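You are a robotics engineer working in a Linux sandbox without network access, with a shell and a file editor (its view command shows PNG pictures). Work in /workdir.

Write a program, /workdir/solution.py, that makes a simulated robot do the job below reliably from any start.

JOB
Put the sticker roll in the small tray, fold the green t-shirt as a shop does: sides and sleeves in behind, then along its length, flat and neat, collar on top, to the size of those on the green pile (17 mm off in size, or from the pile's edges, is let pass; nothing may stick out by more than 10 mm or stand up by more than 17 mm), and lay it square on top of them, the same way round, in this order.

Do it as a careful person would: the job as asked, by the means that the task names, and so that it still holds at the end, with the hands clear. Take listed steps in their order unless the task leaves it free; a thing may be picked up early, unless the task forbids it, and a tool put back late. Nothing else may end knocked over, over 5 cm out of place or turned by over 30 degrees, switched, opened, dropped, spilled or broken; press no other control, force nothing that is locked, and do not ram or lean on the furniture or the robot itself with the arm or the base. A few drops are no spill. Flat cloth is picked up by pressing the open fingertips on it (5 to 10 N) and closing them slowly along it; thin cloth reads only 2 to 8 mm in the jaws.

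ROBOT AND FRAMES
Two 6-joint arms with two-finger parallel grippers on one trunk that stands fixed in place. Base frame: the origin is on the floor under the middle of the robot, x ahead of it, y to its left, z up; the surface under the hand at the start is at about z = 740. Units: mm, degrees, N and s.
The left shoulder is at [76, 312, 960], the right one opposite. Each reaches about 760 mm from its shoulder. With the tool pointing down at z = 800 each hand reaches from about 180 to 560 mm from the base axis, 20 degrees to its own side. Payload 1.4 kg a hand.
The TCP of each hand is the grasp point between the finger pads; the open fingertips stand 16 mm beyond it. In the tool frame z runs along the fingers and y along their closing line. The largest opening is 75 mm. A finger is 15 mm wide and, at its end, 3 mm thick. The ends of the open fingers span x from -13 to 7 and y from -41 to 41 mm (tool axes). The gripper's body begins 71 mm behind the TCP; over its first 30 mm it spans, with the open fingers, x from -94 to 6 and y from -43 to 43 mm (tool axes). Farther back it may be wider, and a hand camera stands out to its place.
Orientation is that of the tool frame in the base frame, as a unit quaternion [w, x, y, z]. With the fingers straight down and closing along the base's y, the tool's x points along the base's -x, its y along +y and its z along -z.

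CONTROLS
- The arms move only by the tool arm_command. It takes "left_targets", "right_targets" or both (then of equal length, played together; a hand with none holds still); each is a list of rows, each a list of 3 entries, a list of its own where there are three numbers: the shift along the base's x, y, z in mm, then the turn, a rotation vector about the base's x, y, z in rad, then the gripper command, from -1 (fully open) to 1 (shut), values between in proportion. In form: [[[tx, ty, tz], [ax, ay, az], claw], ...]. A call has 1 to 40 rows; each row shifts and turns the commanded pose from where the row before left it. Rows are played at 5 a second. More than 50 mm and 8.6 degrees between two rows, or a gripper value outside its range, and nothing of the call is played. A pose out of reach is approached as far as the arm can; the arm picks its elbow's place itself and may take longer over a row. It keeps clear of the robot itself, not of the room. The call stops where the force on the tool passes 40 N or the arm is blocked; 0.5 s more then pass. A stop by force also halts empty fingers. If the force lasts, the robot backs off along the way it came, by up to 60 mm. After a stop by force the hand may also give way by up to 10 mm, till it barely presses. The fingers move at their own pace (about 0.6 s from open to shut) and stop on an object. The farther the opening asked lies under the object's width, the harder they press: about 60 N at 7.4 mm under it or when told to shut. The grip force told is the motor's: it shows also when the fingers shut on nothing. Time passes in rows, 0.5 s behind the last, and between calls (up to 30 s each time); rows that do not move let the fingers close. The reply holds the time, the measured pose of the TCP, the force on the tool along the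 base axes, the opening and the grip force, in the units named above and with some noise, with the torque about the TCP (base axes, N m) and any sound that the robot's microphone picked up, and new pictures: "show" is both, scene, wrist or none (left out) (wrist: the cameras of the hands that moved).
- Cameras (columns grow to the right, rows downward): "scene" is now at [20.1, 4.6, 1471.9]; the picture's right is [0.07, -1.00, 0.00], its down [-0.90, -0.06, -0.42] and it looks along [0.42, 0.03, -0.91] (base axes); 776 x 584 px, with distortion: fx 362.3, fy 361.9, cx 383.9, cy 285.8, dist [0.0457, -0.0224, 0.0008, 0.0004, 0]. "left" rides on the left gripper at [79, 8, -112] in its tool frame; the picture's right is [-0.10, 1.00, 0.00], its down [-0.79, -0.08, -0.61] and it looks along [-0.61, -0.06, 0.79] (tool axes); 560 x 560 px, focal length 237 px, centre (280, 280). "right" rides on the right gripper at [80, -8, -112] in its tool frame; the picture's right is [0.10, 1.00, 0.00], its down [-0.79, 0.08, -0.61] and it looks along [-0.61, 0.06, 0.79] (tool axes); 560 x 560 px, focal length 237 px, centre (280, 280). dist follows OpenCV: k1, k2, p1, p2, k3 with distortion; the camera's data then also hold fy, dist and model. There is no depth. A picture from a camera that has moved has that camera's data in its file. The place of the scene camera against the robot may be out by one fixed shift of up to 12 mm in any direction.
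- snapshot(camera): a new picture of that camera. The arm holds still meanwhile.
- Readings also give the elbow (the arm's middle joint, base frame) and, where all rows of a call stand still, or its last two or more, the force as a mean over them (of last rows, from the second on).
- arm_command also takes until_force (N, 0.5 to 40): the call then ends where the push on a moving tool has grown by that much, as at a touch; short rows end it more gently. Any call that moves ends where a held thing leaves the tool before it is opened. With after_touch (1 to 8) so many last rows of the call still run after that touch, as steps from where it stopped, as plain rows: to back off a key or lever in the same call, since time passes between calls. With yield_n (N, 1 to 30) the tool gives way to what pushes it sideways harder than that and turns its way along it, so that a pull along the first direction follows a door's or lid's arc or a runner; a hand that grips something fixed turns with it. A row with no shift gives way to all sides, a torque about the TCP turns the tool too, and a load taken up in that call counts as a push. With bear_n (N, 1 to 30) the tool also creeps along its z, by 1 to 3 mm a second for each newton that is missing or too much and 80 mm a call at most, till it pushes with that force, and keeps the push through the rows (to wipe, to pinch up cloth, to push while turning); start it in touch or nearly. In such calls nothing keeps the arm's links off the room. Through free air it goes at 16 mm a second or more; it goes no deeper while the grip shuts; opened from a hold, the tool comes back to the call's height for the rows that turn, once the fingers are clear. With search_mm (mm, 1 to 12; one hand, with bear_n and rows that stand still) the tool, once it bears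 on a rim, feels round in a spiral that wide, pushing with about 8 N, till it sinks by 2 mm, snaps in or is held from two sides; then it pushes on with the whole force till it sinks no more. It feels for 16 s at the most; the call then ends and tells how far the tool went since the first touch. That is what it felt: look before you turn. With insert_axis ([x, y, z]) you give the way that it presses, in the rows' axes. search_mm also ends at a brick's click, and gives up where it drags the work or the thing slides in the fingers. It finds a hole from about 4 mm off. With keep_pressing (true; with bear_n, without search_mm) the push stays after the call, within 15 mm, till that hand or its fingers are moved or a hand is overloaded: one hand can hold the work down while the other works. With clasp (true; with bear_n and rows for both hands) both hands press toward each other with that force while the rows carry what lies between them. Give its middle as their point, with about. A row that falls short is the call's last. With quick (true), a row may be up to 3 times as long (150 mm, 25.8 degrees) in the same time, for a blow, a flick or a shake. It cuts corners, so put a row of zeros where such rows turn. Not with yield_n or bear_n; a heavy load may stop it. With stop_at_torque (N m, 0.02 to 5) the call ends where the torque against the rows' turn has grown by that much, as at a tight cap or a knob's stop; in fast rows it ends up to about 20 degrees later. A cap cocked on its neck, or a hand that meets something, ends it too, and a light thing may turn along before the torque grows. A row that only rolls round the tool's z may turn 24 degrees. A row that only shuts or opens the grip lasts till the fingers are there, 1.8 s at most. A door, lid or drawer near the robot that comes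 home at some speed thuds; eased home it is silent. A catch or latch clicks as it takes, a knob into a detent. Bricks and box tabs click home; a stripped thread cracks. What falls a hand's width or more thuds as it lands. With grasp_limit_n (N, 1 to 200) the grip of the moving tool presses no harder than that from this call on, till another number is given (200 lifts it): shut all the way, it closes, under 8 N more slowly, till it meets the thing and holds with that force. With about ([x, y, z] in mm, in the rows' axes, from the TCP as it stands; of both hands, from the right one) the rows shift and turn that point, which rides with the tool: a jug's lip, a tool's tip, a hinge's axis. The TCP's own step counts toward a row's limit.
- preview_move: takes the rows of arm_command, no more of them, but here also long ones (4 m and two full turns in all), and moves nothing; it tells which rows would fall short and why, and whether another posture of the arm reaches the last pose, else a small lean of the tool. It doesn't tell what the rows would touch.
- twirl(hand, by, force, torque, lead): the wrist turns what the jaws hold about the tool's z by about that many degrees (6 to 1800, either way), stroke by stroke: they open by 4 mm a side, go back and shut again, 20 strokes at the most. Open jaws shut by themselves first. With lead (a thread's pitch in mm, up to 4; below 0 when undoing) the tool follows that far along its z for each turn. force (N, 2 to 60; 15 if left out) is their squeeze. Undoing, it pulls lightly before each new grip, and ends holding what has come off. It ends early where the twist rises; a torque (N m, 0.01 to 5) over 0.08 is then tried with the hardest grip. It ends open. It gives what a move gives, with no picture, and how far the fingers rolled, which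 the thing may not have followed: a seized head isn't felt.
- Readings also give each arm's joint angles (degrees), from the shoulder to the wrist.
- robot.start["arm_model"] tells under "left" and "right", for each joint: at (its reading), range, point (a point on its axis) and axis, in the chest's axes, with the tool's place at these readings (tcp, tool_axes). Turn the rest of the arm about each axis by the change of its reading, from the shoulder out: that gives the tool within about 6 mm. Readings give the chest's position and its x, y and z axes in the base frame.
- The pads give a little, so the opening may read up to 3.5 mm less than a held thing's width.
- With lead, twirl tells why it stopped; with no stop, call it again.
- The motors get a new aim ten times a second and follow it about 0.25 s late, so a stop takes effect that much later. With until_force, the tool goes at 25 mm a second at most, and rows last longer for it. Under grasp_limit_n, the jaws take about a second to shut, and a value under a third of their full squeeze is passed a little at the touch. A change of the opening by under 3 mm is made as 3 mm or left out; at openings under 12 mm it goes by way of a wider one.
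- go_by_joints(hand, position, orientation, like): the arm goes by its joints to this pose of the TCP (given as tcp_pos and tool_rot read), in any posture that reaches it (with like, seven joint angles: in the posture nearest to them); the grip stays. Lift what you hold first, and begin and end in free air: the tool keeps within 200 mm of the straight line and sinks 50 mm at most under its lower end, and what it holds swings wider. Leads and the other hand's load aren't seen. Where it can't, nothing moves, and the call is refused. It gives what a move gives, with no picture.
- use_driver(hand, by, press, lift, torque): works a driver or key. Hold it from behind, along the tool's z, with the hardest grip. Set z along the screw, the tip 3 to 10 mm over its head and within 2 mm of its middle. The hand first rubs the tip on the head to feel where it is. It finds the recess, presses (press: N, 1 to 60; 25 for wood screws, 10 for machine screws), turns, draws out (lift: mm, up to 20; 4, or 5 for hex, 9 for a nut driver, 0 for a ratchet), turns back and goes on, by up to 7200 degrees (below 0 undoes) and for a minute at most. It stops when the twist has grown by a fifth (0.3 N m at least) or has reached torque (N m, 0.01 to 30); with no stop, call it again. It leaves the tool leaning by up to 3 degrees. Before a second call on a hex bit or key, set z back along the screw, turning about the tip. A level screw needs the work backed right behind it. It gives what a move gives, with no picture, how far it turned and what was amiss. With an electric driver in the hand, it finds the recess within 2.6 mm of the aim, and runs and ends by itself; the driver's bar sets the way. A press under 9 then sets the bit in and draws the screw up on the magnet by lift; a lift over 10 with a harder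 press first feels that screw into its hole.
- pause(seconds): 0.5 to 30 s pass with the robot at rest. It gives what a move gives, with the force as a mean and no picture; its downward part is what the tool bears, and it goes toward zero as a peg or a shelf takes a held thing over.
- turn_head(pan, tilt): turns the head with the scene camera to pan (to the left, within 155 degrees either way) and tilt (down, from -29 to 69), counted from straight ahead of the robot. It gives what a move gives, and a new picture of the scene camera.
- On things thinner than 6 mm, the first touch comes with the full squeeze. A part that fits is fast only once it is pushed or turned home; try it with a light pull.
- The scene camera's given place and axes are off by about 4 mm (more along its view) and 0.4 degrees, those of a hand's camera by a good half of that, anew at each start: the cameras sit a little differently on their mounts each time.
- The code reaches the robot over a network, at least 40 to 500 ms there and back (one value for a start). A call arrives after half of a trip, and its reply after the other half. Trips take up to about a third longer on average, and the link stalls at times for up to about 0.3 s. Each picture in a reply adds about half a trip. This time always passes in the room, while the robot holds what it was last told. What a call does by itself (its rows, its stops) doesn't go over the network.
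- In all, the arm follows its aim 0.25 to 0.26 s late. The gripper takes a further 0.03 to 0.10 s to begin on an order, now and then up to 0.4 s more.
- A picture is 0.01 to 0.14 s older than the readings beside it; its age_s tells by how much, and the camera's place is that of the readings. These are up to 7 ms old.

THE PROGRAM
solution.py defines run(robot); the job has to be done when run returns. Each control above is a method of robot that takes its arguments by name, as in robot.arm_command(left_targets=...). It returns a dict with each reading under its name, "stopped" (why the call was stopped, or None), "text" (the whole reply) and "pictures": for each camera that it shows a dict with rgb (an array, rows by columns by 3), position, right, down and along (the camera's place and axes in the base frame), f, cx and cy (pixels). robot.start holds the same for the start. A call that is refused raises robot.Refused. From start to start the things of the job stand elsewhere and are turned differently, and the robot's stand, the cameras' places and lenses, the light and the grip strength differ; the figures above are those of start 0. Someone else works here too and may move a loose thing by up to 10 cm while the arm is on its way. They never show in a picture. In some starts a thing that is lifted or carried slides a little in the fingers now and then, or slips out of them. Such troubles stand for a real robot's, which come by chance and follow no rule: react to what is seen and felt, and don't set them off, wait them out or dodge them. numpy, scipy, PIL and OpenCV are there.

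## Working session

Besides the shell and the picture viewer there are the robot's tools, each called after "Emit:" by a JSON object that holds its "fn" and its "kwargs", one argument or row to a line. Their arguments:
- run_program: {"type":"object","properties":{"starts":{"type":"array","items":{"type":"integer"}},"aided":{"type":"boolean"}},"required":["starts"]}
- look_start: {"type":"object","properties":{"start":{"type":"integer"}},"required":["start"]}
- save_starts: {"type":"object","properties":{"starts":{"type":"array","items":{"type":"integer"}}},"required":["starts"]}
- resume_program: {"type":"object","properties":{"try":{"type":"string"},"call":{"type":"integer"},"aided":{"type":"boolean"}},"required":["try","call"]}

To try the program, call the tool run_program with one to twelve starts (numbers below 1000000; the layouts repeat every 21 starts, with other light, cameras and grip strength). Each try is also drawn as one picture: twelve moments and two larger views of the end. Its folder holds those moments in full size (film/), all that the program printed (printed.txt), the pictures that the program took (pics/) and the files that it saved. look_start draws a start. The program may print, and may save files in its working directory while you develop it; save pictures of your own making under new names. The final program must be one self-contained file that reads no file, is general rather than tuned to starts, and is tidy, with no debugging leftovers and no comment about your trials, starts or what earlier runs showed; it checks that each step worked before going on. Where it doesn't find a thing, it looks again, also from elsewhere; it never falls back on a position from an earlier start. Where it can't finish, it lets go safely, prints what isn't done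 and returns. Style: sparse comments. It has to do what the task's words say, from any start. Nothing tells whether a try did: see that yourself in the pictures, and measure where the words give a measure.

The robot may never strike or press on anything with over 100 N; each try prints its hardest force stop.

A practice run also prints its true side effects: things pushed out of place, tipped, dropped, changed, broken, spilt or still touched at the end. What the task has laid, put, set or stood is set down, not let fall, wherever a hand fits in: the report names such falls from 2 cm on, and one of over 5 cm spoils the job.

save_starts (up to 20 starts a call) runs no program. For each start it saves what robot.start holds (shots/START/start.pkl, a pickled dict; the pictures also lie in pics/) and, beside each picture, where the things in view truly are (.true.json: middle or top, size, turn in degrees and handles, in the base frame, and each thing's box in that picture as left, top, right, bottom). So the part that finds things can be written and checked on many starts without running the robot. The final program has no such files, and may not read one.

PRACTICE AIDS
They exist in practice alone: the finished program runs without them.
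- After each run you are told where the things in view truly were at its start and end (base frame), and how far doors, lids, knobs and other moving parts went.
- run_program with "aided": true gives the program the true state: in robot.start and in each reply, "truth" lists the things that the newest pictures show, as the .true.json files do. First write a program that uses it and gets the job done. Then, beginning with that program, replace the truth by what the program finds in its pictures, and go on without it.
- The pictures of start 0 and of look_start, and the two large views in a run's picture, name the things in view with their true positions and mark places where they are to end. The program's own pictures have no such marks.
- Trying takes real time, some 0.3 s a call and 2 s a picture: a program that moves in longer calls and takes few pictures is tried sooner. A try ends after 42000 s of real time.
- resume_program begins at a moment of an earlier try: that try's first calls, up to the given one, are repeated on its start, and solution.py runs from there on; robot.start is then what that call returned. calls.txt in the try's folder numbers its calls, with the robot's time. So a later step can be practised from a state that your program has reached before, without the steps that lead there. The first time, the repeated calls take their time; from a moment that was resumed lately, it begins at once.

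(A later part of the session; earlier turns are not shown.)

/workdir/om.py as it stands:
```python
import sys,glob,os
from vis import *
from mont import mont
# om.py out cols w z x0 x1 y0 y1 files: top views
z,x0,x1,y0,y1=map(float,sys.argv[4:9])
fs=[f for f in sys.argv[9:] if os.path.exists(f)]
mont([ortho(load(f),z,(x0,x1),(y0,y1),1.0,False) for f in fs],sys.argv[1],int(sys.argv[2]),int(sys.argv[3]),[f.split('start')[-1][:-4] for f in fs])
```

```bash
cd /workdir && cat src/b_see.py src/dbg.py; cat sum.py views.sh mk.sh
```

```text
# ---------------------------------------------------------------- seeing

GRID = vec(120, -760)
GRID_SHAPE = (760, 1420)


def top_view(cam, z, corner=GRID, shape=GRID_SHAPE):
    """The picture as it falls on the level plane at z, 1 mm a pixel; rows are x, columns y."""
    P = np.empty((*shape, 3), np.float32)
    P[..., 0] = corner[0] + np.arange(shape[0])[:, None]
    P[..., 1] = corner[1] + np.arange(shape[1])
    P[..., 2] = z
    uv = project(cam, P)
    return cv2.remap(np.ascontiguousarray(cam['rgb']), uv[..., 0], uv[..., 1], cv2.INTER_CUBIC)


def disc(r):
    return cv2.getStructuringElement(cv2.MORPH_ELLIPSE, (2 * r + 1, 2 * r + 1))


def grow(mask, r):
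    op = cv2.dilate if r > 0 else cv2.erode
    return op(mask.astype(np.uint8), disc(abs(r))).astype(bool)


def opened(mask, r):
    return grow(grow(mask, -r), r)


def filled(mask):
    out = np.zeros(mask.shape, np.uint8)
    cv2.drawContours(out, cv2.findContours(mask.astype(np.uint8), cv2.RETR_EXTERNAL, cv2.CHAIN_APPROX_NONE)[0], -1, 1, -1)
    return out.astype(bool)


def blobs(mask, least):
    n, labels, stats, _ = cv2.connectedComponentsWithStats(mask.astype(np.uint8), connectivity=4)
    order = sorted(range(1, n), key=lambda i: -stats[i, cv2.CC_STAT_AREA])
    return [labels == i for i in order if stats[i, cv2.CC_STAT_AREA] >= least]


def points(mask):
    return np.argwhere(mask) + GRID


def outline(mask):
    return points(mask & ~grow(mask, -1))


class Colours:
    def __init__(self, rgb, blur=0.7):
        r, g, b = cv2.split(cv2.GaussianBlur(rgb.astype(np.float32), (0, 0), blur))
        self.light = (r + g + b) / 3
        self.hue = (g - r) / (g + r + 20)
        self.green = (self.hue > 0.09) & (g > 1.04 * b)
        self.wood = (self.hue < -0.075) & (r > 1.25 * b) & (g < 0.84 * r)
        self.gold = (g - b) * ((g > 0.8 * r) & (r > 0.85 * g))
        self.blue = (b > 1.45 * r + 5) & (b > 1.15 * g)

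    def cloth(self):
        """Green cloth, its edge taken half way between its colour and the table's."""
        core = opened(self.green, 2)
        if core.sum() < 200:
            return core
        around = grow(core, 12) & self.wood
        outside = np.median(self.hue[around]) if around.any() else -0.15
        return grow(core, 3) & (self.hue > (np.median(self.hue[core]) + outside) / 2) & (core | grow(self.wood, 6))


class Layout:
    """The green things on the table, from a picture of the scene camera."""

    def __init__(self, cam, z=CLOTH):
        self.cam = cam
        self.z = z
        self.rgb = top_view(cam, z)
        self.colours = Colours(self.rgb, 1.0)
        green = filled(self.colours.cloth())
        near_wood = grow(opened(self.colours.wood, 3), 8)
        self.parts = []
        for core in blobs(opened(green, 8), 12000):
            part = green & grow(core, 14)
            if (near_wood & part & ~grow(part, -1)).sum() > 250:
                self.parts.append(part)

    def nearest(self, p):
        if not self.parts:
            raise Failed('no green cloth is in view')
        return min(self.parts, key=lambda m: np.linalg.norm(points(m)[::20].mean(0) - p[:2]))

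    def emblem(self, part):
        """Middle of the yellow spot on the chest, if it shows."""
        gold = self.colours.gold * grow(part, -10)
        smooth = cv2.GaussianBlur(gold, (0, 0), 7)
        if smooth.max() < 27:
            return None
        return points(grow(smooth > 0.9 * smooth.max(), 18) & (gold > 0.6 * smooth.max())).mean(0)


def distance_field(mask):
    m = mask.astype(np.uint8)
    d = cv2.distanceTransform(1 - m, cv2.DIST_L2, 5) - cv2.distanceTransform(m, cv2.DIST_L2, 5)
    return cv2.GaussianBlur(d - 0.5 * np.sign(d), (0, 0), 1.5)


def sample(field, P):
    return ndi.map_coordinates(field, (P[:, :2] - GRID).T, output=float, order=1, mode='nearest')


def cloth_edge(cam):
    """Pixels where green cloth borders on the table."""
    c = Colours(cam['rgb'])
    cloth = c.cloth()
    edge = cloth & ~grow(cloth, -1) & grow(opened(c.wood, 2), 4)
    edge[:3], edge[-3:], edge[:, :3], edge[:, -3:] = False, False, False, False
    v, u = np.nonzero(edge)
    gv, gu = np.gradient(cv2.GaussianBlur(cloth.astype(np.float32), (0, 0), 1.5))
    n = np.stack([gu[v, u], gv[v, u]], 1)
    return np.stack([u, v], 1) - 0.5 * n / (np.linalg.norm(n, axis=1, keepdims=True) + 1e-9)


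def moved(cam, pivot, x):
    R = spin(x[3:])
    return dict(cam, position=pivot + x[:3] + R @ (cam['position'] - pivot), **{k: R @ cam[k] for k in ('right', 'down', 'along')})


def fit_outline(cam, pivot, guess, field, z, thick):
    """The hand's error that lays its camera's cloth edges on the known outline, as equations M @ error = y."""
    uv = cloth_edge(cam)
    view = rays(cam, uv[::max(1, len(uv) // 900)]) if len(uv) > 100 else None
    scale = np.repeat([10.0, np.radians(3)], 3)

    def ground(x):
        eye = moved(cam, pivot, x)['position']
        P = onto(eye, view @ spin(x[3:]).T, z)
        return P, P - eye

    x = np.array(guess, float)
    for gate in (28, 12, 5) if view is not None else ():
        P, sight = ground(x)
        far = np.linalg.norm(sight, axis=1)
        use = (np.abs(sample(field, P)) < gate * np.maximum(1, far / 300)) & (far < 480)
        if thick:
            # Seen across the cloth, a thick edge hides the table behind it.
            use &= sample(field, P + 4 * sight / -sight[:, 2:]) - sample(field, P) < 1.5
        if use.sum() < 80:
            return None
        weight = 1 / np.maximum(1, (far[use] / 220) ** 2)
        fit = least_squares(lambda y: np.r_[sample(field, ground((y - 10) * scale)[0][use]) * weight, 0.5 * gate * (y - 10 - guess / scale)],
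                            x / scale + 10, diff_step=1e-3, loss='cauchy', f_scale=gate / 4, max_nfev=20)
        x = (fit.x - 10) * scale
    if view is None:
        return None
    misfit = np.median(np.abs(fit.fun[:-6]))
    dbg('  outline', x[:3].round(1), np.degrees(x[3:]).round(1), 'step', (x - guess)[:3].round(1), 'n', use.sum(), 'misfit %.2f' % misfit)
    if misfit > 1.5 or np.abs((x - guess) / scale).max() > 3.2:
        return None
    M = np.linalg.qr(fit.jac[:-6] / scale, mode='r') / (20 if thick else 5)
    return M, M @ x


class Print:
    """The print on a shirt, as the scene camera sees it on the plane at z."""

    def __init__(self, cam, part, z):
        red = top_view(cam, z)[..., 0].astype(np.float32)
        inner = grow(part, -12)
        ink = inner & (red > np.median(red[inner]) + 50)
        if ink.sum() < 300:
            raise Failed('the print on a shirt does not show')
        near = grow(ink, 14) & inner
        cells = np.argwhere(near)
        (i0, j0), (i1, j1) = cells.min(0), cells.max(0) + 1
        self.patch = np.where(near, red, np.median(red[inner]))[i0:i1, j0:j1].astype(np.float32)
        self.corner = GRID + (i0, j0)
        self.middle = at(points(ink).mean(0), z)

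    def offset(self, cam, reach):
        """How far from its known place the print appears in this picture, if it shows."""
        shape = np.add(self.patch.shape, 2 * reach)
        red = top_view(cam, self.middle[2], self.corner - reach, shape)[..., 0].astype(np.float32)
        score = cv2.matchTemplate(red, self.patch, cv2.TM_CCOEFF_NORMED)
        best = np.unravel_index(score.argmax(), score.shape)
        dbg('  print', np.subtract(best, reach), 'score %.2f' % score.max())
        return at(np.subtract(best, reach), 0) if score.max() > 0.7 else None

    def fit(self, cam, pivot, guess, sigma):
        """The line of sight to the print, as equations M @ error = y."""
        cam = moved(cam, pivot, guess)
        offset = self.offset(cam, 35)
        if offset is None:
            return None
        sight = unit(self.middle - cam['position'])
        across = (np.eye(3) - np.outer(sight, sight)) / sigma
        M = across @ np.c_[np.eye(3), np.cross(np.eye(3), self.middle - pivot).T]
        return M, M @ guess - across @ offset


def fit_line(s, t):
    """t = a + b s, without heed to strays."""
    keep = np.ones(len(s), bool)
    for _ in range(4):
        b, a = np.polyfit(s[keep], t[keep], 1)
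        err = np.abs(t - a - b * s)
        keep = err < max(1.5, 2.5 * np.median(err))
    return a, b


class Shirt:
    """Frame on the lying shirt: s runs from the hem to the collar, t across, to the left of that."""

    def __init__(self, layout, part, along=None):
        self.mask = part
        self.field, self.z = distance_field(part), layout.z
        self.print = Print(layout.cam, part, layout.z)
        edge = outline(part)
        self.spot = layout.emblem(part)
        if self.spot is None:
            raise Failed("the shirt's print does not show")
        middle = points(part)[::10].mean(0)
        angle = heading(self.spot - middle) if along is None else heading(along)
        # The hem and the sides of the lower body give the direction.
        lower = edge[(edge - middle) @ way(angle)[:2] < 20]
        tries = angle + np.arange(-25, 25, 0.5)
        angle = max(tries, key=lambda a: sum((np.bincount(((lower @ way(a + k)[:2] + 2000) / 3).astype(int)) ** 2).sum()
                                             for k in (0, 90)))
        for _ in range(2):
            self.u = way(angle)
            self.v = way(angle + 90)
            s, t = (edge - middle) @ self.u[:2], (edge - middle) @ self.v[:2]
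            start, self.length = np.percentile(s, 2), s.max()
            body = (s > start + 15) & (s < start + 0.5 * (self.length - start))
            mid = (t[body].min() + t[body].max()) / 2
            lines = [fit_line(s[body & half], t[body & half]) for half in (t < mid, t > mid)]
            angle += np.degrees(np.mean([b for _, b in lines]))
        hem = np.median(s[(s < start + 15) & (np.abs(t - mid) < 70)])
        centre = np.mean([a + b * hem for a, b in lines])
        self.origin = at(middle, 0) + self.u * hem + self.v * centre
        self.length -= hem
        self.s, self.t = s - hem, t - centre
        self.half = (lines[1][0] - lines[0][0] + (lines[1][1] - lines[0][1]) * (hem + 100)) / 2

    def point(self, s, t, z=CLOTH):
        return at(self.origin + self.u * s + self.v * t, z)

    def local(self, p):
        d = at(p, 0) - self.origin
        return d @ self.u, d @ self.v

    def edge_at(self, s, sign, reach=12):
        """t of the right (sign -1) or left (+1) edge at s."""
        t = self.t[np.abs(self.s - s) < reach] * sign
        return sign * np.median(t[t > t.max() - 12])

    def top_at(self, t):
        return self.s[np.abs(self.t - t) < 3].max()


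class Stack:
    """The uppermost folded shirt of a pile: middle, direction of the collar, width and length."""

    def __init__(self, cam, near, z):
        layout = Layout(cam, z)
        part = layout.nearest(near)
        self.whole = part
        light = layout.colours.light
        bright = part & (light > 0.76 * np.median(light[part & layout.colours.green]))
        self.mask = filled(blobs(opened(bright, 5), 5000)[0])
        self.print = Print(cam, self.mask, z)
        self.spot = layout.emblem(self.mask)
        if self.spot is None:
            raise Failed('the print on the pile does not show')
        white = points(grow(self.mask, -8) & (layout.colours.hue < 0.06))
        white = white[np.abs(np.linalg.norm(white - self.spot, axis=1) - 67) < 43]
        if len(white) < 300:
            raise Failed('the lettering on the pile does not show')
        edge = outline(self.mask)
        angle = heading(self.spot - white.mean(0))
        angle = max(angle + np.arange(-25, 25, 0.5), key=lambda a: sum(
            (np.bincount(((edge @ way(a + k)[:2] + 2000) / 5).astype(int)) ** 2).sum() for k in (0, 90)))
        middle = edge.mean(0)
        for _ in range(2):
            self.u, self.v = way(angle), way(angle + 90)
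            s, t = (edge - middle) @ self.u[:2], (edge - middle) @ self.v[:2]
            body = (s > s.min() + 25) & (s < s.max() - 50)
            sides = [fit_line(s[body & half], t[body & half]) for half in (t < 0, t > 0)]
            foot = (s < s.min() + 25) & (np.abs(t) < 65)
            fold = fit_line(t[foot], s[foot])
            angle += np.degrees(sides[0][1] + sides[1][1] - fold[1]) / 3
        self.width = sides[1][0] - sides[0][0]
        self.length = s.max() - fold[0]
        self.middle = at(middle, z) + self.u * (s.max() + fold[0]) / 2 + self.v * (sides[0][0] + sides[1][0]) / 2


import time as _time, pickle as _pickle
_T0 = _time.time()
_LOG = open('log.txt', 'w')


def dbg(*a):
    print(*a, file=_LOG, flush=True)


def dbg_state(arms, rows, options):
    r = arms.now
    arms.calls = getattr(arms, 'calls', 0) + 1
    dbg(' t%.1f w%.0f n%d' % (r['time_s'], _time.time() - _T0, len(next(iter(rows.values())))), *['%s %s F%s w%.1f' % (s[0].upper(), arms.pose(s)[0].round().astype(int).tolist(), np.round(r.get(s + '_mean force', r[s + '_contact_force'])).astype(int).tolist(), r[s + '_gripper_width']) for s in rows], dbg_lean({s: arms.pose(s) for s in rows}), r['stopped'] or '', [l[:150] for l in r['text'].split('\n') if 'short' in l or 'sound' in l or 'heard' in l] or '')


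def dbg_truth(arms, tag):
    for t in arms.now.get('truth', []):
        if t['name'] == 'green t-shirt':
            dbg('TRUTH', tag, 'top', t['top_z'], 'c', t['centre'], 'own', np.array(t['own_corners']).astype(int).tolist(), 'neck', t['neck'], 'corners', np.array(t['corners'])[:, :2].astype(int).tolist())


def dbg_pic(name, cam):
    if 'rgb' in cam:
        cv2.imwrite(name + '.png', cam['rgb'][:, :, ::-1])
        import json
        json.dump({k: np.asarray(v).tolist() for k, v in cam.items() if k != 'rgb'}, open(name + '.json', 'w'))


def dbg_pics(arms, name, cams=('left', 'right', 'scene')):
    for c in cams:
        dbg_pic(name + '_' + c, arms.now['pictures'].get(c) or arms.picture(c))

_LAYOUTS = [[449, 51], [427, -12], [405, 5], [415, 85], [439, 47], [435, 8], [444, 15], [416, 119], [455, 59], [422, -74], [417, 49], [438, -67], [437, 29], [421, 31], [487, -137], [447, 44], [419, 39], [438, 66], [412, 42], [427, 90]]


def dbg_layout(robot):
    for t in robot.start.get('truth', []):
        if t['name'] == 'green t-shirt':
            return int(np.argmin(np.linalg.norm(np.array(_LAYOUTS) - t['centre'][:2], axis=1)))
    return -1



def dbg_strip(arms, sh, tag):
    I = lambda a: np.round(a).astype(int).tolist()
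    extra = ''
    for t in arms.robot.snapshot(camera='scene').get('truth', arms.now.get('truth', [])):
        if t['name'] == 'green t-shirt':
            extra = 'own %s neck %s top %s' % ([I(sh.local(c)) for c in t['own_corners']], I(sh.local(t['neck'])), t['top_z'])
    dbg('STRIP', tag, 'at', I(sh.point(225, 0)[:2]), round(heading(sh.u)), [I([sh.edge_at(s, -1), sh.edge_at(s, 1)]) for s in (30, 120, 210, 300, 380)], 'spot', I(sh.local(sh.spot)), 'len', round(sh.length), extra)


def dbg_end(arms):
    I = lambda a: np.round(a).astype(int).tolist()
    T = arms.robot.snapshot(camera='scene').get('truth', arms.now.get('truth', []))
    piles = [t for t in T if t['name'].startswith('folded')]
    if not piles:
        return dbg('END no truth')
    p = max(piles, key=lambda t: t['centre'][2])
    h = wrap(p['yaw'] + 90)
    loc = lambda c: I([(at(c, 0) - at(p['centre'], 0)) @ way(h), (at(c, 0) - at(p['centre'], 0)) @ way(h + 90)])
    for t in T:
        if t['name'] == 'green t-shirt':
            dbg('END top', t['top_z'], 'corners', [loc(c) for c in t['corners']], 'own', [loc(c) for c in t['own_corners']], 'neck', loc(t['neck']), 'centre', loc(t['centre']), 'size', t.get('size'))
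            dbg('RAW', t)


def dbg_lean(poses):
    return [(s[0], round(heading(R[:, 0])), round(np.degrees(np.arcsin(-R[2, 0]))), round(np.degrees(np.arcsin(R[2, 1])))) for s, (_, R) in poses.items()]


def dbg_fake(shirt, x, y, half):
    import copy
    f = copy.copy(shirt)
    f.origin, f.u, f.v = vec(x, y, 0), way(8), way(98)
    f.half = half
    f.edge_at = lambda s, sign, reach=12: sign * half
    f.top_at = lambda t: 428
    return f

TAG = ['']


def dbg_sides(arms, pile):
    m = pile.middle
    arms.travel({'right': (at(m - 150 * pile.v, 900), tool(heading(-pile.v), 30))}, opening=75)
    arms.move({'right': (at(m - 150 * pile.v, 790), tool(heading(-pile.v), 45))}, show='wrist', rest=1)
    dbg_pics(arms, 'side', ['right'])
    arms.park(['right'])
    arms.travel({'left': (at(m + 170 * pile.v - 60 * pile.u, 900), tool(heading(pile.v) + 20, 30))}, opening=75)
    arms.move({'left': (at(m + 160 * pile.v - 60 * pile.u, 790), tool(heading(pile.v) + 20, 45))}, show='wrist', rest=1)
    dbg_pics(arms, 'side', ['left'])
    arms.park(['left'])
import sys,glob,re,ast
for d in sorted(glob.glob('runs/%s_*'%sys.argv[1]),key=lambda d:int(re.findall(r'\d+',d)[-1])):
    try: T=open(d+'/log.txt').read()
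    except OSError: continue
    T=re.sub(r'np\.float64\(([^)]*)\)',r'\1',T); o=[d.split('_')[-1][5:]]
    for l in T.split('\n'):
        if l.startswith('PARAM'): o.append(re.sub(r"[{}':,]",'',l[l.index('{'):]))
        if l.startswith('PINCH'): o.append('\n   '*(l[6] in 'ac')+l[6]+' '+'/'.join(re.findall(r'\], ([\d.]+)\)',l)))
        if l.startswith('STRIP'):
            e=ast.literal_eval(l[l.index('[['):l.index(']]')+2]); own=re.findall(r'own (\[\[.*\]\])',l)
            own=ast.literal_eval(own[0]) if own else [[0,0]]*4
            o.append('w%s sp%s len%s own%s top%s'%([b-a for a,b in e] if 'strip' in l else [b-a for a,b in e[:3]],re.findall(r'spot \[\d+, (-?\d+)',l)[0],re.findall(r'len (\d+)',l)[0],[c[1] for c in own],l.split()[-1][:3]))
        if l.startswith('END top'): o.append(re.sub(r'\.0|size.*|corners ','',l))
        if 'stopped' in l and 'left the tool' not in l: o.append('STOP '+l[l.index('stopped'):][:90])
    o.append('lack%d prev%d short%d'%(T.count('lack '),T.count('preview'),T.count('out of reach')))
    print(' '.join(o).replace(', ',','))
#!/bin/bash
cd /workdir
python3 om.py pics/m3.png 4 390 795 230 600 -520 -130 $(ls runs/$1_start*/map3.png | sort -V)
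python3 om.py pics/m2.png 6 260 748 190 700 -130 150 $(ls runs/$1_start*/map2.png | sort -V)
python3 om.py pics/m1.png 6 260 743 190 700 -130 300 $(ls runs/$1_start*/map1.png | sort -V)
#!/bin/bash
cd /workdir/src; cat a_geo.py dbg.py b_see.py c_bot.py d_cloth.py "$@" > /workdir/solution.py && python3 -m py_compile /workdir/solution.py
```

Emit:
{"fn": "run_program", "kwargs": {
  "starts": [0,1,2,3,4,5,6,7,8,9,17,13],
  "aided": true
}}

```text
start 0: the program ran to its end; ended at 198 s after 123 calls; force stops 0; side effects: none; picture: runs/017_start0/film.png
truly, at the start (base frame, mm): sticker roll middle [529.0, 326.0, 754.0], turned 89.0 degrees; green t-shirt middle [449.0, 51.0, 742.0], its own corners (two of the hem, then the upper outer ends) [[615.0, 283.0, 742.0], [282.0, 283.0, 742.0], [196.0, -63.0, 743.0], [701.0, -63.0, 743.0]], the middle of its top edge [448.0, -151.0, 742.0], 100% lying open; folded green t-shirt middle [395.0, -293.0, 771.0], turned -88.0 degrees; folded green t-shirt middle [396.0, -287.0, 750.0], turned -91.0 degrees; small tray middle [611.0, -279.0, 751.0], turned 167.0 degrees
truly, at the end (base frame, mm): sticker roll middle [529.0, 326.0, 754.0], turned 89.0 degrees; prize dish top [611.0, -279.0, 744.0], turned 167.0 degrees; green t-shirt middle [381.0, -273.0, 794.0], its own corners (two of the hem, then the upper outer ends) [[460.0, -188.0, 784.0], [473.0, -308.0, 791.0], [429.0, -265.0, 790.0], [450.0, -267.0, 790.0]], the middle of its top edge [494.0, -261.0, 783.0], 29% lying open; folded green t-shirt middle [396.0, -284.0, 771.0], turned -87.0 degrees; folded green t-shirt middle [396.0, -277.0, 750.0], turned -89.0 degrees

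start 1: the program ran to its end; ended at 171 s after 136 calls; force stops 0; side effects: none; picture: runs/017_start1/film.png
truly, at the start (base frame, mm): sticker roll middle [339.0, 261.0, 754.0], turned 170.0 degrees; prize dish top [627.0, -376.0, 744.0], turned -180.0 degrees; green t-shirt middle [427.0, -12.0, 742.0], its own corners (two of the hem, then the upper outer ends) [[577.0, 231.0, 742.0], [245.0, 208.0, 742.0], [184.0, -144.0, 743.0], [687.0, -109.0, 743.0]], the middle of its top edge [442.0, -214.0, 742.0], 100% lying open; folded green t-shirt middle [424.0, -375.0, 771.0], turned -83.0 degrees; folded green t-shirt middle [424.0, -367.0, 750.0], turned -86.0 degrees; small tray middle [627.0, -376.0, 751.0], turned -180.0 degrees
truly, at the end (base frame, mm): sticker roll middle [339.0, 261.0, 754.0], turned 170.0 degrees; prize dish top [627.0, -376.0, 744.0], turned -180.0 degrees; green t-shirt middle [411.0, -362.0, 794.0], its own corners (two of the hem, then the upper outer ends) [[489.0, -261.0, 788.0], [510.0, -412.0, 789.0], [473.0, -338.0, 787.0], [477.0, -347.0, 799.0]], the middle of its top edge [523.0, -353.0, 783.0], 31% lying open; folded green t-shirt middle [425.0, -364.0, 771.0], turned -80.0 degrees; folded green t-shirt middle [424.0, -354.0, 750.0], turned -81.0 degrees

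start 2: the program ran to its end; ended at 177 s after 136 calls; force stops 0; side effects: none; picture: runs/017_start2/film.png
truly, at the start (base frame, mm): sticker roll middle [323.0, 312.0, 754.0], turned 46.0 degrees; prize dish top [631.0, -318.0, 744.0], turned -166.0 degrees; green t-shirt middle [405.0, 5.0, 742.0], its own corners (two of the hem, then the upper outer ends) [[525.0, 264.0, 742.0], [198.0, 202.0, 742.0], [179.0, -155.0, 743.0], [675.0, -60.0, 743.0]], the middle of its top edge [443.0, -194.0, 742.0], 100% lying open; folded green t-shirt middle [423.0, -343.0, 771.0], turned -85.0 degrees; folded green t-shirt middle [421.0, -342.0, 750.0], turned -88.0 degrees
truly, at the end (base frame, mm): sticker roll middle [323.0, 312.0, 754.0], turned 46.0 degrees; prize dish top [631.0, -318.0, 744.0], turned -166.0 degrees; green t-shirt middle [403.0, -350.0, 794.0], its own corners (two of the hem, then the upper outer ends) [[473.0, -236.0, 767.0], [501.0, -406.0, 788.0], [438.0, -341.0, 792.0], [470.0, -356.0, 801.0]], the middle of its top edge [514.0, -355.0, 783.0], 31% lying open; folded green t-shirt middle [418.0, -343.0, 771.0], turned -84.0 degrees; folded green t-shirt middle [416.0, -340.0, 750.0], turned -86.0 degrees

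start 3: the program ran to its end; ended at 145 s after 112 calls; force stops 0; side effects: none; picture: runs/017_start3/film.png
truly, at the start (base frame, mm): sticker roll middle [402.0, 421.0, 754.0], turned 55.0 degrees; prize dish top [621.0, -303.0, 744.0], turned 170.0 degrees; green t-shirt middle [415.0, 85.0, 742.0], its own corners (two of the hem, then the upper outer ends) [[553.0, 335.0, 742.0], [222.0, 295.0, 742.0], [178.0, -59.0, 743.0], [679.0, 1.0, 743.0]], the middle of its top edge [439.0, -116.0, 742.0], 100% lying open; folded green t-shirt middle [406.0, -259.0, 771.0], turned -86.0 degrees; folded green t-shirt middle [405.0, -256.0, 750.0], turned -89.0 degrees; small tray middle [621.0, -303.0, 751.0], turned 170.0 degrees
truly, at the end (base frame, mm): sticker roll middle [402.0, 421.0, 754.0], turned 55.0 degrees; prize dish top [621.0, -303.0, 744.0], turned 170.0 degrees; green t-shirt middle [392.0, -253.0, 796.0], its own corners (two of the hem, then the upper outer ends) [[482.0, -147.0, 779.0], [485.0, -272.0, 790.0], [452.0, -244.0, 796.0], [460.0, -240.0, 798.0]], the middle of its top edge [497.0, -261.0, 784.0], 30% lying open; folded green t-shirt middle [406.0, -259.0, 771.0], turned -86.0 degrees; folded green t-shirt middle [405.0, -256.0, 750.0], turned -89.0 degrees

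start 4: the program ran to its end; ended at 144 s after 114 calls; force stops 0; side effects: none; picture: runs/017_start4/film.png
truly, at the start (base frame, mm): sticker roll middle [425.0, 365.0, 754.0], turned 29.0 degrees; prize dish top [601.0, -327.0, 744.0], turned 173.0 degrees; green t-shirt middle [439.0, 47.0, 742.0], its own corners (two of the hem, then the upper outer ends) [[610.0, 276.0, 742.0], [277.0, 282.0, 742.0], [185.0, -63.0, 743.0], [690.0, -72.0, 743.0]], the middle of its top edge [436.0, -156.0, 742.0], 100% lying open; folded green t-shirt middle [386.0, -316.0, 771.0], turned -77.0 degrees; folded green t-shirt middle [384.0, -309.0, 750.0], turned -80.0 degrees; small tray middle [601.0, -327.0, 751.0], turned 173.0 degrees
truly, at the end (base frame, mm): sticker roll middle [425.0, 365.0, 754.0], turned 29.0 degrees; prize dish top [601.0, -327.0, 744.0], turned 173.0 degrees; green t-shirt middle [370.0, -318.0, 792.0], its own corners (two of the hem, then the upper outer ends) [[408.0, -189.0, 752.0], [455.0, -370.0, 787.0], [441.0, -307.0, 784.0], [450.0, -298.0, 789.0]], the middle of its top edge [498.0, -310.0, 783.0], 34% lying open; folded green t-shirt middle [386.0, -316.0, 771.0], turned -77.0 degrees; folded green t-shirt middle [384.0, -309.0, 750.0], turned -80.0 degrees

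start 5: the program ran to its end; ended at 227 s after 136 calls; force stops 0; side effects: none; picture: runs/017_start5/film.png
truly, at the start (base frame, mm): sticker roll middle [315.0, 269.0, 754.0], turned -128.0 degrees; prize dish top [649.0, -321.0, 744.0], turned -179.0 degrees; green t-shirt middle [435.0, 8.0, 742.0], its own corners (two of the hem, then the upper outer ends) [[566.0, 261.0, 742.0], [237.0, 214.0, 742.0], [201.0, -141.0, 743.0], [701.0, -70.0, 743.0]], the middle of its top edge [463.0, -193.0, 742.0], 100% lying open; folded green t-shirt middle [443.0, -347.0, 771.0], turned -85.0 degrees; folded green t-shirt middle [441.0, -345.0, 750.0], turned -88.0 degrees; small tray middle [649.0, -321.0, 751.0], turned -179.0 degrees
truly, at the end (base frame, mm): sticker roll middle [315.0, 269.0, 754.0], turned -128.0 degrees; prize dish top [649.0, -321.0, 744.0], turned -179.0 degrees; green t-shirt middle [425.0, -342.0, 795.0], its own corners (two of the hem, then the upper outer ends) [[491.0, -215.0, 743.0], [525.0, -372.0, 789.0], [474.0, -324.0, 787.0], [497.0, -331.0, 799.0]], the middle of its top edge [532.0, -349.0, 783.0], 29% lying open; folded green t-shirt middle [439.0, -346.0, 771.0], turned -86.0 degrees; folded green t-shirt middle [437.0, -344.0, 750.0], turned -88.0 degrees

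start 6: the program ran to its end; ended at 192 s after 136 calls; force stops 0; side effects: none; picture: runs/017_start6/film.png
truly, at the start (base frame, mm): sticker roll middle [437.0, 368.0, 754.0], turned -34.0 degrees; prize dish top [658.0, -340.0, 744.0], turned -178.0 degrees; green t-shirt middle [444.0, 15.0, 742.0], its own corners (two of the hem, then the upper outer ends) [[584.0, 264.0, 742.0], [253.0, 228.0, 742.0], [206.0, -126.0, 743.0], [707.0, -71.0, 743.0]], the middle of its top edge [466.0, -186.0, 742.0], 100% lying open; folded green t-shirt middle [451.0, -349.0, 771.0], turned -84.0 degrees; folded green t-shirt middle [451.0, -344.0, 750.0], turned -86.0 degrees
truly, at the end (base frame, mm): sticker roll middle [437.0, 368.0, 754.0], turned -34.0 degrees; prize dish top [658.0, -340.0, 744.0], turned -178.0 degrees; green t-shirt middle [433.0, -332.0, 794.0], its own corners (two of the hem, then the upper outer ends) [[504.0, -232.0, 754.0], [506.0, -342.0, 786.0], [478.0, -291.0, 792.0], [513.0, -325.0, 783.0]], the middle of its top edge [551.0, -341.0, 783.0], 30% lying open; folded green t-shirt middle [442.0, -344.0, 771.0], turned -88.0 degrees; folded green t-shirt middle [442.0, -341.0, 750.0], turned -88.0 degrees

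start 7: the program ran to its end; ended at 150 s after 112 calls; force stops 0; side effects: none; picture: runs/017_start7/film.png
truly, at the start (base frame, mm): sticker roll middle [441.0, 458.0, 754.0], turned 69.0 degrees; prize dish top [636.0, -193.0, 744.0], turned -175.0 degrees; green t-shirt middle [416.0, 119.0, 742.0], its own corners (two of the hem, then the upper outer ends) [[547.0, 372.0, 742.0], [217.0, 324.0, 742.0], [183.0, -31.0, 743.0], [682.0, 42.0, 743.0]], the middle of its top edge [445.0, -82.0, 742.0], 100% lying open; folded green t-shirt middle [423.0, -240.0, 771.0], turned -70.0 degrees; folded green t-shirt middle [421.0, -232.0, 750.0], turned -72.0 degrees; small tray middle [636.0, -193.0, 751.0], turned -175.0 degrees
truly, at the end (base frame, mm): sticker roll middle [441.0, 458.0, 754.0], turned 69.0 degrees; prize dish top [636.0, -193.0, 744.0], turned -175.0 degrees; green t-shirt middle [412.0, -233.0, 793.0], its own corners (two of the hem, then the upper outer ends) [[460.0, -112.0, 790.0], [515.0, -260.0, 800.0], [454.0, -181.0, 787.0], [463.0, -182.0, 789.0]], the middle of its top edge [509.0, -181.0, 783.0], 31% lying open; folded green t-shirt middle [423.0, -240.0, 771.0], turned -70.0 degrees; folded green t-shirt middle [421.0, -232.0, 750.0], turned -72.0 degrees

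start 8: the program ran to its end; ended at 176 s after 136 calls; force stops 0; side effects: none; picture: runs/017_start8/film.png
truly, at the start (base frame, mm): sticker roll middle [394.0, 363.0, 754.0], turned -121.0 degrees; prize dish top [657.0, -303.0, 744.0], turned -180.0 degrees; green t-shirt middle [455.0, 59.0, 742.0], its own corners (two of the hem, then the upper outer ends) [[603.0, 303.0, 742.0], [271.0, 277.0, 742.0], [212.0, -75.0, 743.0], [715.0, -36.0, 743.0]], the middle of its top edge [470.0, -143.0, 742.0], 100% lying open; folded green t-shirt middle [450.0, -291.0, 771.0], turned -91.0 degrees; folded green t-shirt middle [448.0, -290.0, 750.0], turned -94.0 degrees; small tray middle [657.0, -303.0, 751.0], turned -180.0 degrees
truly, at the end (base frame, mm): sticker roll middle [394.0, 363.0, 754.0], turned -121.0 degrees; prize dish top [657.0, -303.0, 744.0], turned -180.0 degrees; green t-shirt middle [426.0, -285.0, 790.0], its own corners (two of the hem, then the upper outer ends) [[496.0, -148.0, 754.0], [509.0, -328.0, 796.0], [498.0, -301.0, 788.0], [491.0, -293.0, 797.0]], the middle of its top edge [541.0, -294.0, 783.0], 33% lying open; folded green t-shirt middle [443.0, -289.0, 771.0], turned -91.0 degrees; folded green t-shirt middle [441.0, -289.0, 750.0], turned -94.0 degrees

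start 9: the program ran to its end; ended at 221 s after 134 calls; force stops 0; side effects: none; picture: runs/017_start9/film.png
truly, at the start (base frame, mm): sticker roll middle [525.0, 240.0, 754.0], turned -62.0 degrees; prize dish top [646.0, -423.0, 744.0], turned -176.0 degrees; green t-shirt middle [422.0, -74.0, 742.0], its own corners (two of the hem, then the upper outer ends) [[554.0, 179.0, 742.0], [224.0, 132.0, 742.0], [188.0, -223.0, 743.0], [688.0, -152.0, 743.0]], the middle of its top edge [450.0, -275.0, 742.0], 100% lying open; folded green t-shirt middle [437.0, -443.0, 771.0], turned -81.0 degrees; folded green t-shirt middle [437.0, -437.0, 750.0], turned -84.0 degrees; footstool leg middle [567.0, 572.0, 619.0], turned -176.0 degrees; small tray middle [646.0, -423.0, 751.0], turned -176.0 degrees
truly, at the end (base frame, mm): sticker roll middle [525.0, 240.0, 754.0], turned -62.0 degrees; prize dish top [646.0, -423.0, 744.0], turned -176.0 degrees; green t-shirt middle [419.0, -437.0, 795.0], its own corners (two of the hem, then the upper outer ends) [[500.0, -326.0, 784.0], [495.0, -494.0, 795.0], [476.0, -413.0, 787.0], [489.0, -448.0, 805.0]], the middle of its top edge [535.0, -436.0, 783.0], 31% lying open; folded green t-shirt middle [436.0, -433.0, 771.0], turned -81.0 degrees; folded green t-shirt middle [436.0, -428.0, 750.0], turned -83.0 degrees

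start 17: the program ran to its end; ended at 196 s after 134 calls; force stops 0; side effects: none; picture: runs/017_start17/film.png
truly, at the start (base frame, mm): sticker roll middle [498.0, 348.0, 754.0], turned -116.0 degrees; prize dish top [597.0, -317.0, 744.0], turned 174.0 degrees; green t-shirt middle [438.0, 66.0, 742.0], its own corners (two of the hem, then the upper outer ends) [[613.0, 291.0, 742.0], [280.0, 304.0, 742.0], [181.0, -39.0, 743.0], [685.0, -59.0, 743.0]], the middle of its top edge [430.0, -137.0, 742.0], 100% lying open; folded green t-shirt middle [383.0, -299.0, 771.0], turned -109.0 degrees; folded green t-shirt middle [382.0, -298.0, 750.0], turned -112.0 degrees; small tray middle [597.0, -317.0, 751.0], turned 174.0 degrees
truly, at the end (base frame, mm): sticker roll middle [498.0, 348.0, 754.0], turned -116.0 degrees; prize dish top [597.0, -317.0, 744.0], turned 174.0 degrees; green t-shirt middle [373.0, -273.0, 797.0], its own corners (two of the hem, then the upper outer ends) [[496.0, -221.0, 788.0], [449.0, -328.0, 793.0], [419.0, -304.0, 795.0], [408.0, -323.0, 804.0]], the middle of its top edge [477.0, -294.0, 783.0], 27% lying open; folded green t-shirt middle [387.0, -288.0, 771.0], turned -109.0 degrees; folded green t-shirt middle [385.0, -292.0, 750.0], turned -109.0 degrees

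start 13: the program ran to its end; ended at 128 s after 88 calls; force stops 0; side effects: prize tee is still touched; picture: runs/017_start13/film.png
truly, at the start (base frame, mm): sticker roll middle [349.0, 299.0, 754.0], turned -109.0 degrees; green t-shirt middle [421.0, 31.0, 742.0], its own corners (two of the hem, then the upper outer ends) [[559.0, 281.0, 742.0], [228.0, 241.0, 742.0], [184.0, -113.0, 743.0], [686.0, -53.0, 743.0]], the middle of its top edge [446.0, -171.0, 742.0], 100% lying open; folded green t-shirt middle [437.0, -323.0, 771.0], turned -86.0 degrees; folded green t-shirt middle [435.0, -319.0, 750.0], turned -89.0 degrees; small tray middle [639.0, -322.0, 751.0], turned -177.0 degrees
truly, at the end (base frame, mm): sticker roll middle [349.0, 299.0, 754.0], turned -109.0 degrees; green t-shirt middle [493.0, -8.0, 761.0], its own corners (two of the hem, then the upper outer ends) [[298.0, 20.0, 742.0], [330.0, -63.0, 742.0], [565.0, 70.0, 741.0], [567.0, -47.0, 745.0]], the middle of its top edge [651.0, 12.0, 742.0], 37% lying open; folded green t-shirt middle [431.0, -272.0, 771.0], turned -82.0 degrees; folded green t-shirt middle [431.0, -266.0, 750.0], turned -84.0 degrees; small tray middle [639.0, -322.0, 751.0], turned -177.0 degrees
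failed ['c'] missed
```

```bash
cd /workdir && python3 sum.py 017; ./views.sh 017
```

```text
0 open 34 force 10 taut 2 over2 0 hem_low 0 inset 42 mid_open 60 mid_force 12 
   a 4.2/4.2 w[250,251,255] sp-38 len443 own[119,-86,-1,148] top770 b 3.4/3.0 w[194,183,174,166,162] sp1 len433 own[54,-48,60,-62] top764 
   c 5.3/6.8 END top 826 [[-102,-86],[101,-82],[61,130],[-116,85]] own [[69,93],[76,-28],[34,17],[55,14]] neck [99,18] centre [-14,12]  lack0 prev0 short0
1 open 46 force 10 taut 2 over2 6 hem_low 0 inset 42 mid_open 74 mid_force 12 
   a 4.1/3.7 w[248,244,243] sp-40 len436 own[113,-105,-15,185] top766 b 3.7/3.7 w[196,185,180,175,180] sp-13 len423 own[56,-78,35,-38] top766 
   c 6.7/8.1 END top 818 [[-117,-81],[95,-97],[78,111],[-112,93]] own [[80,95],[76,-61],[51,17],[53,8]] neck [98,-5] centre [-14,5]  lack0 prev0 short0
2 open 34 force 10 taut 6 over2 12 hem_low 0 inset 50 mid_open 60 mid_force 12 
   a 4.1/3.9 w[254,253,255] sp-39 len448 own[124,-75,-21,167] top768 b 3.6/3.5 w[197,187,180,174,177] sp-3 len439 own[49,-47,19,-42] top765 
   c 4.8/5.2 END top 820 [[84,-117],[62,111],[-112,85],[-118,-88]] own [[65,101],[77,-72],[21,0],[51,-18]] neck [95,-22] centre [-16,-5]  lack0 prev0 short0
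3 open 46 force 10 taut 6 over2 0 hem_low 35 inset 50 mid_open 74 mid_force 12 
   a 3.1/2.8 w[248,248,250] sp-37 len443 own[125,-69,8,193] top765 b 4.3/3.7 w[181,174,171,170,173] sp-3 len436 own[50,-35,58,-21] top772 
   c 6.8/6.8 END top 818 [[-112,-73],[67,-113],[84,106],[-115,92]] own [[84,106],[78,-18],[47,12],[55,15]] neck [91,-8] centre [-14,7]  lack0 prev0 short0
4 open 34 force 10 taut 2 over2 6 hem_low 35 inset 42 mid_open 60 mid_force 16 
   a 3.9/3.9 w[255,252,254] sp-37 len441 own[123,-80,-22,147] top770 b 3.5/3.5 w[190,182,174,168,164] sp3 len427 own[44,-41,29,-48] top770 
   c 5.1/6.2 END top 820 [[-122,-75],[87,-117],[91,100],[-111,96]] own [[50,119],[55,-68],[56,-4],[66,3]] neck [110,-19] centre [-16,2]  lack0 prev0 short0
5 open 46 force 10 taut 2 over2 12 hem_low 35 inset 42 mid_open 74 mid_force 16 
   a 4.1/4.1 w[240,246,248] sp-46 len451 own[120,-69,1,153] top771 b 3.7/4.1 w[188,168,169,172,174] sp5 len441 own[89,-44,69,-15] top771 
   c 6.3/6.3 END top 820 [[-109,-81],[85,-104],[65,128],[-117,76]] own [[65,128],[84,-30],[36,21],[58,12]] neck [93,-8] centre [-14,6]  lack0 prev0 short0
6 open 34 force 13 taut 6 over2 0 hem_low 0 inset 50 mid_open 60 mid_force 16 
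   a 3.9/3.3 w[259,256,256] sp-38 len450 own[130,-82,10,184] top767 b 3.5/4.3 w[184,182,179,172,174] sp-6 len437 own[47,-41,59,-43] top764 
   c 5.2/6.0 END top 821 [[-104,-89],[104,-93],[77,121],[-107,83]] own [[68,107],[64,-2],[38,51],[71,14]] neck [109,-3] centre [-8,11]  lack0 prev0 short0
7 open 46 force 13 taut 6 over2 6 hem_low 0 inset 50 mid_open 74 mid_force 16 
   a 4.2/3.6 w[253,246,247] sp-37 len444 own[128,-88,22,182] top771 b 3.2/3.7 w[188,182,179,176,176] sp-5 len437 own[63,-58,71,-36] top766 
   c 6.1/4.9 END top 821 [[-101,-91],[102,-87],[61,131],[-112,87]] own [[79,108],[80,-50],[49,45],[57,41]] neck [101,26] centre [-8,10]  lack0 prev0 short0
8 open 34 force 13 taut 2 over2 12 hem_low 0 inset 42 mid_open 60 mid_force 20 
   a 4.2/3.8 w[254,254,258] sp-32 len443 own[126,-72,8,158] top767 b 3.5/3.1 w[193,186,183,178,181] sp5 len434 own[56,-42,50,-54] top765 
   c 5.2/6.3 END top 816 [[-116,-86],[82,-109],[57,135],[-124,92]] own [[57,135],[67,-37],[56,-11],[48,-4]] neck [98,-3] centre [-18,4]  lack0 prev0 short0
9 open 46 force 13 taut 2 over2 0 hem_low 35 inset 42 mid_open 74 mid_force 20 
   a 3.5/3.9 w[261,258,257] sp-39 len439 own[121,-94,-5,159] top779 b 4.3/3.5 w[185,174,173,170,170] sp2 len431 own[39,-50,58,-56] top765 
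   c 5.5/5.9 END top 819 [[-126,-73],[78,-115],[92,88],[-104,93]] own [[81,95],[49,-69],[42,13],[50,-23]] neck [98,-18] centre [-17,-1]  lack0 prev0 short0
13 open 46 force 13 taut 6 over2 12 hem_low 35 inset 50 mid_open 74 mid_force 20 
   a 3.7/3.5 w[265,257,256] sp-44 len444 own[123,-89,-9,183] top766 b 4.4/3.9 w[183,173,169,166,166] sp-1 len433 own[44,-32,60,-57] top766 
   c 0.9/7.1 lack0 prev0 short0
17 open 34 force 13 taut 6 over2 6 hem_low 35 inset 50 mid_open 60 mid_force 20 
   a 4.3/4.2 w[257,253,254] sp-36 len450 own[129,-76,22,157] top772 b 3.0/3.8 w[197,184,168,162,162] sp3 len436 own[75,-45,79,-31] top768 
   c 6.8/6.8 END top 824 [[94,-71],[64,121],[-121,75],[-100,-91]] own [[80,98],[72,-17],[36,-4],[32,-25]] neck [87,26] centre [-18,10]  lack0 prev0 short0
```

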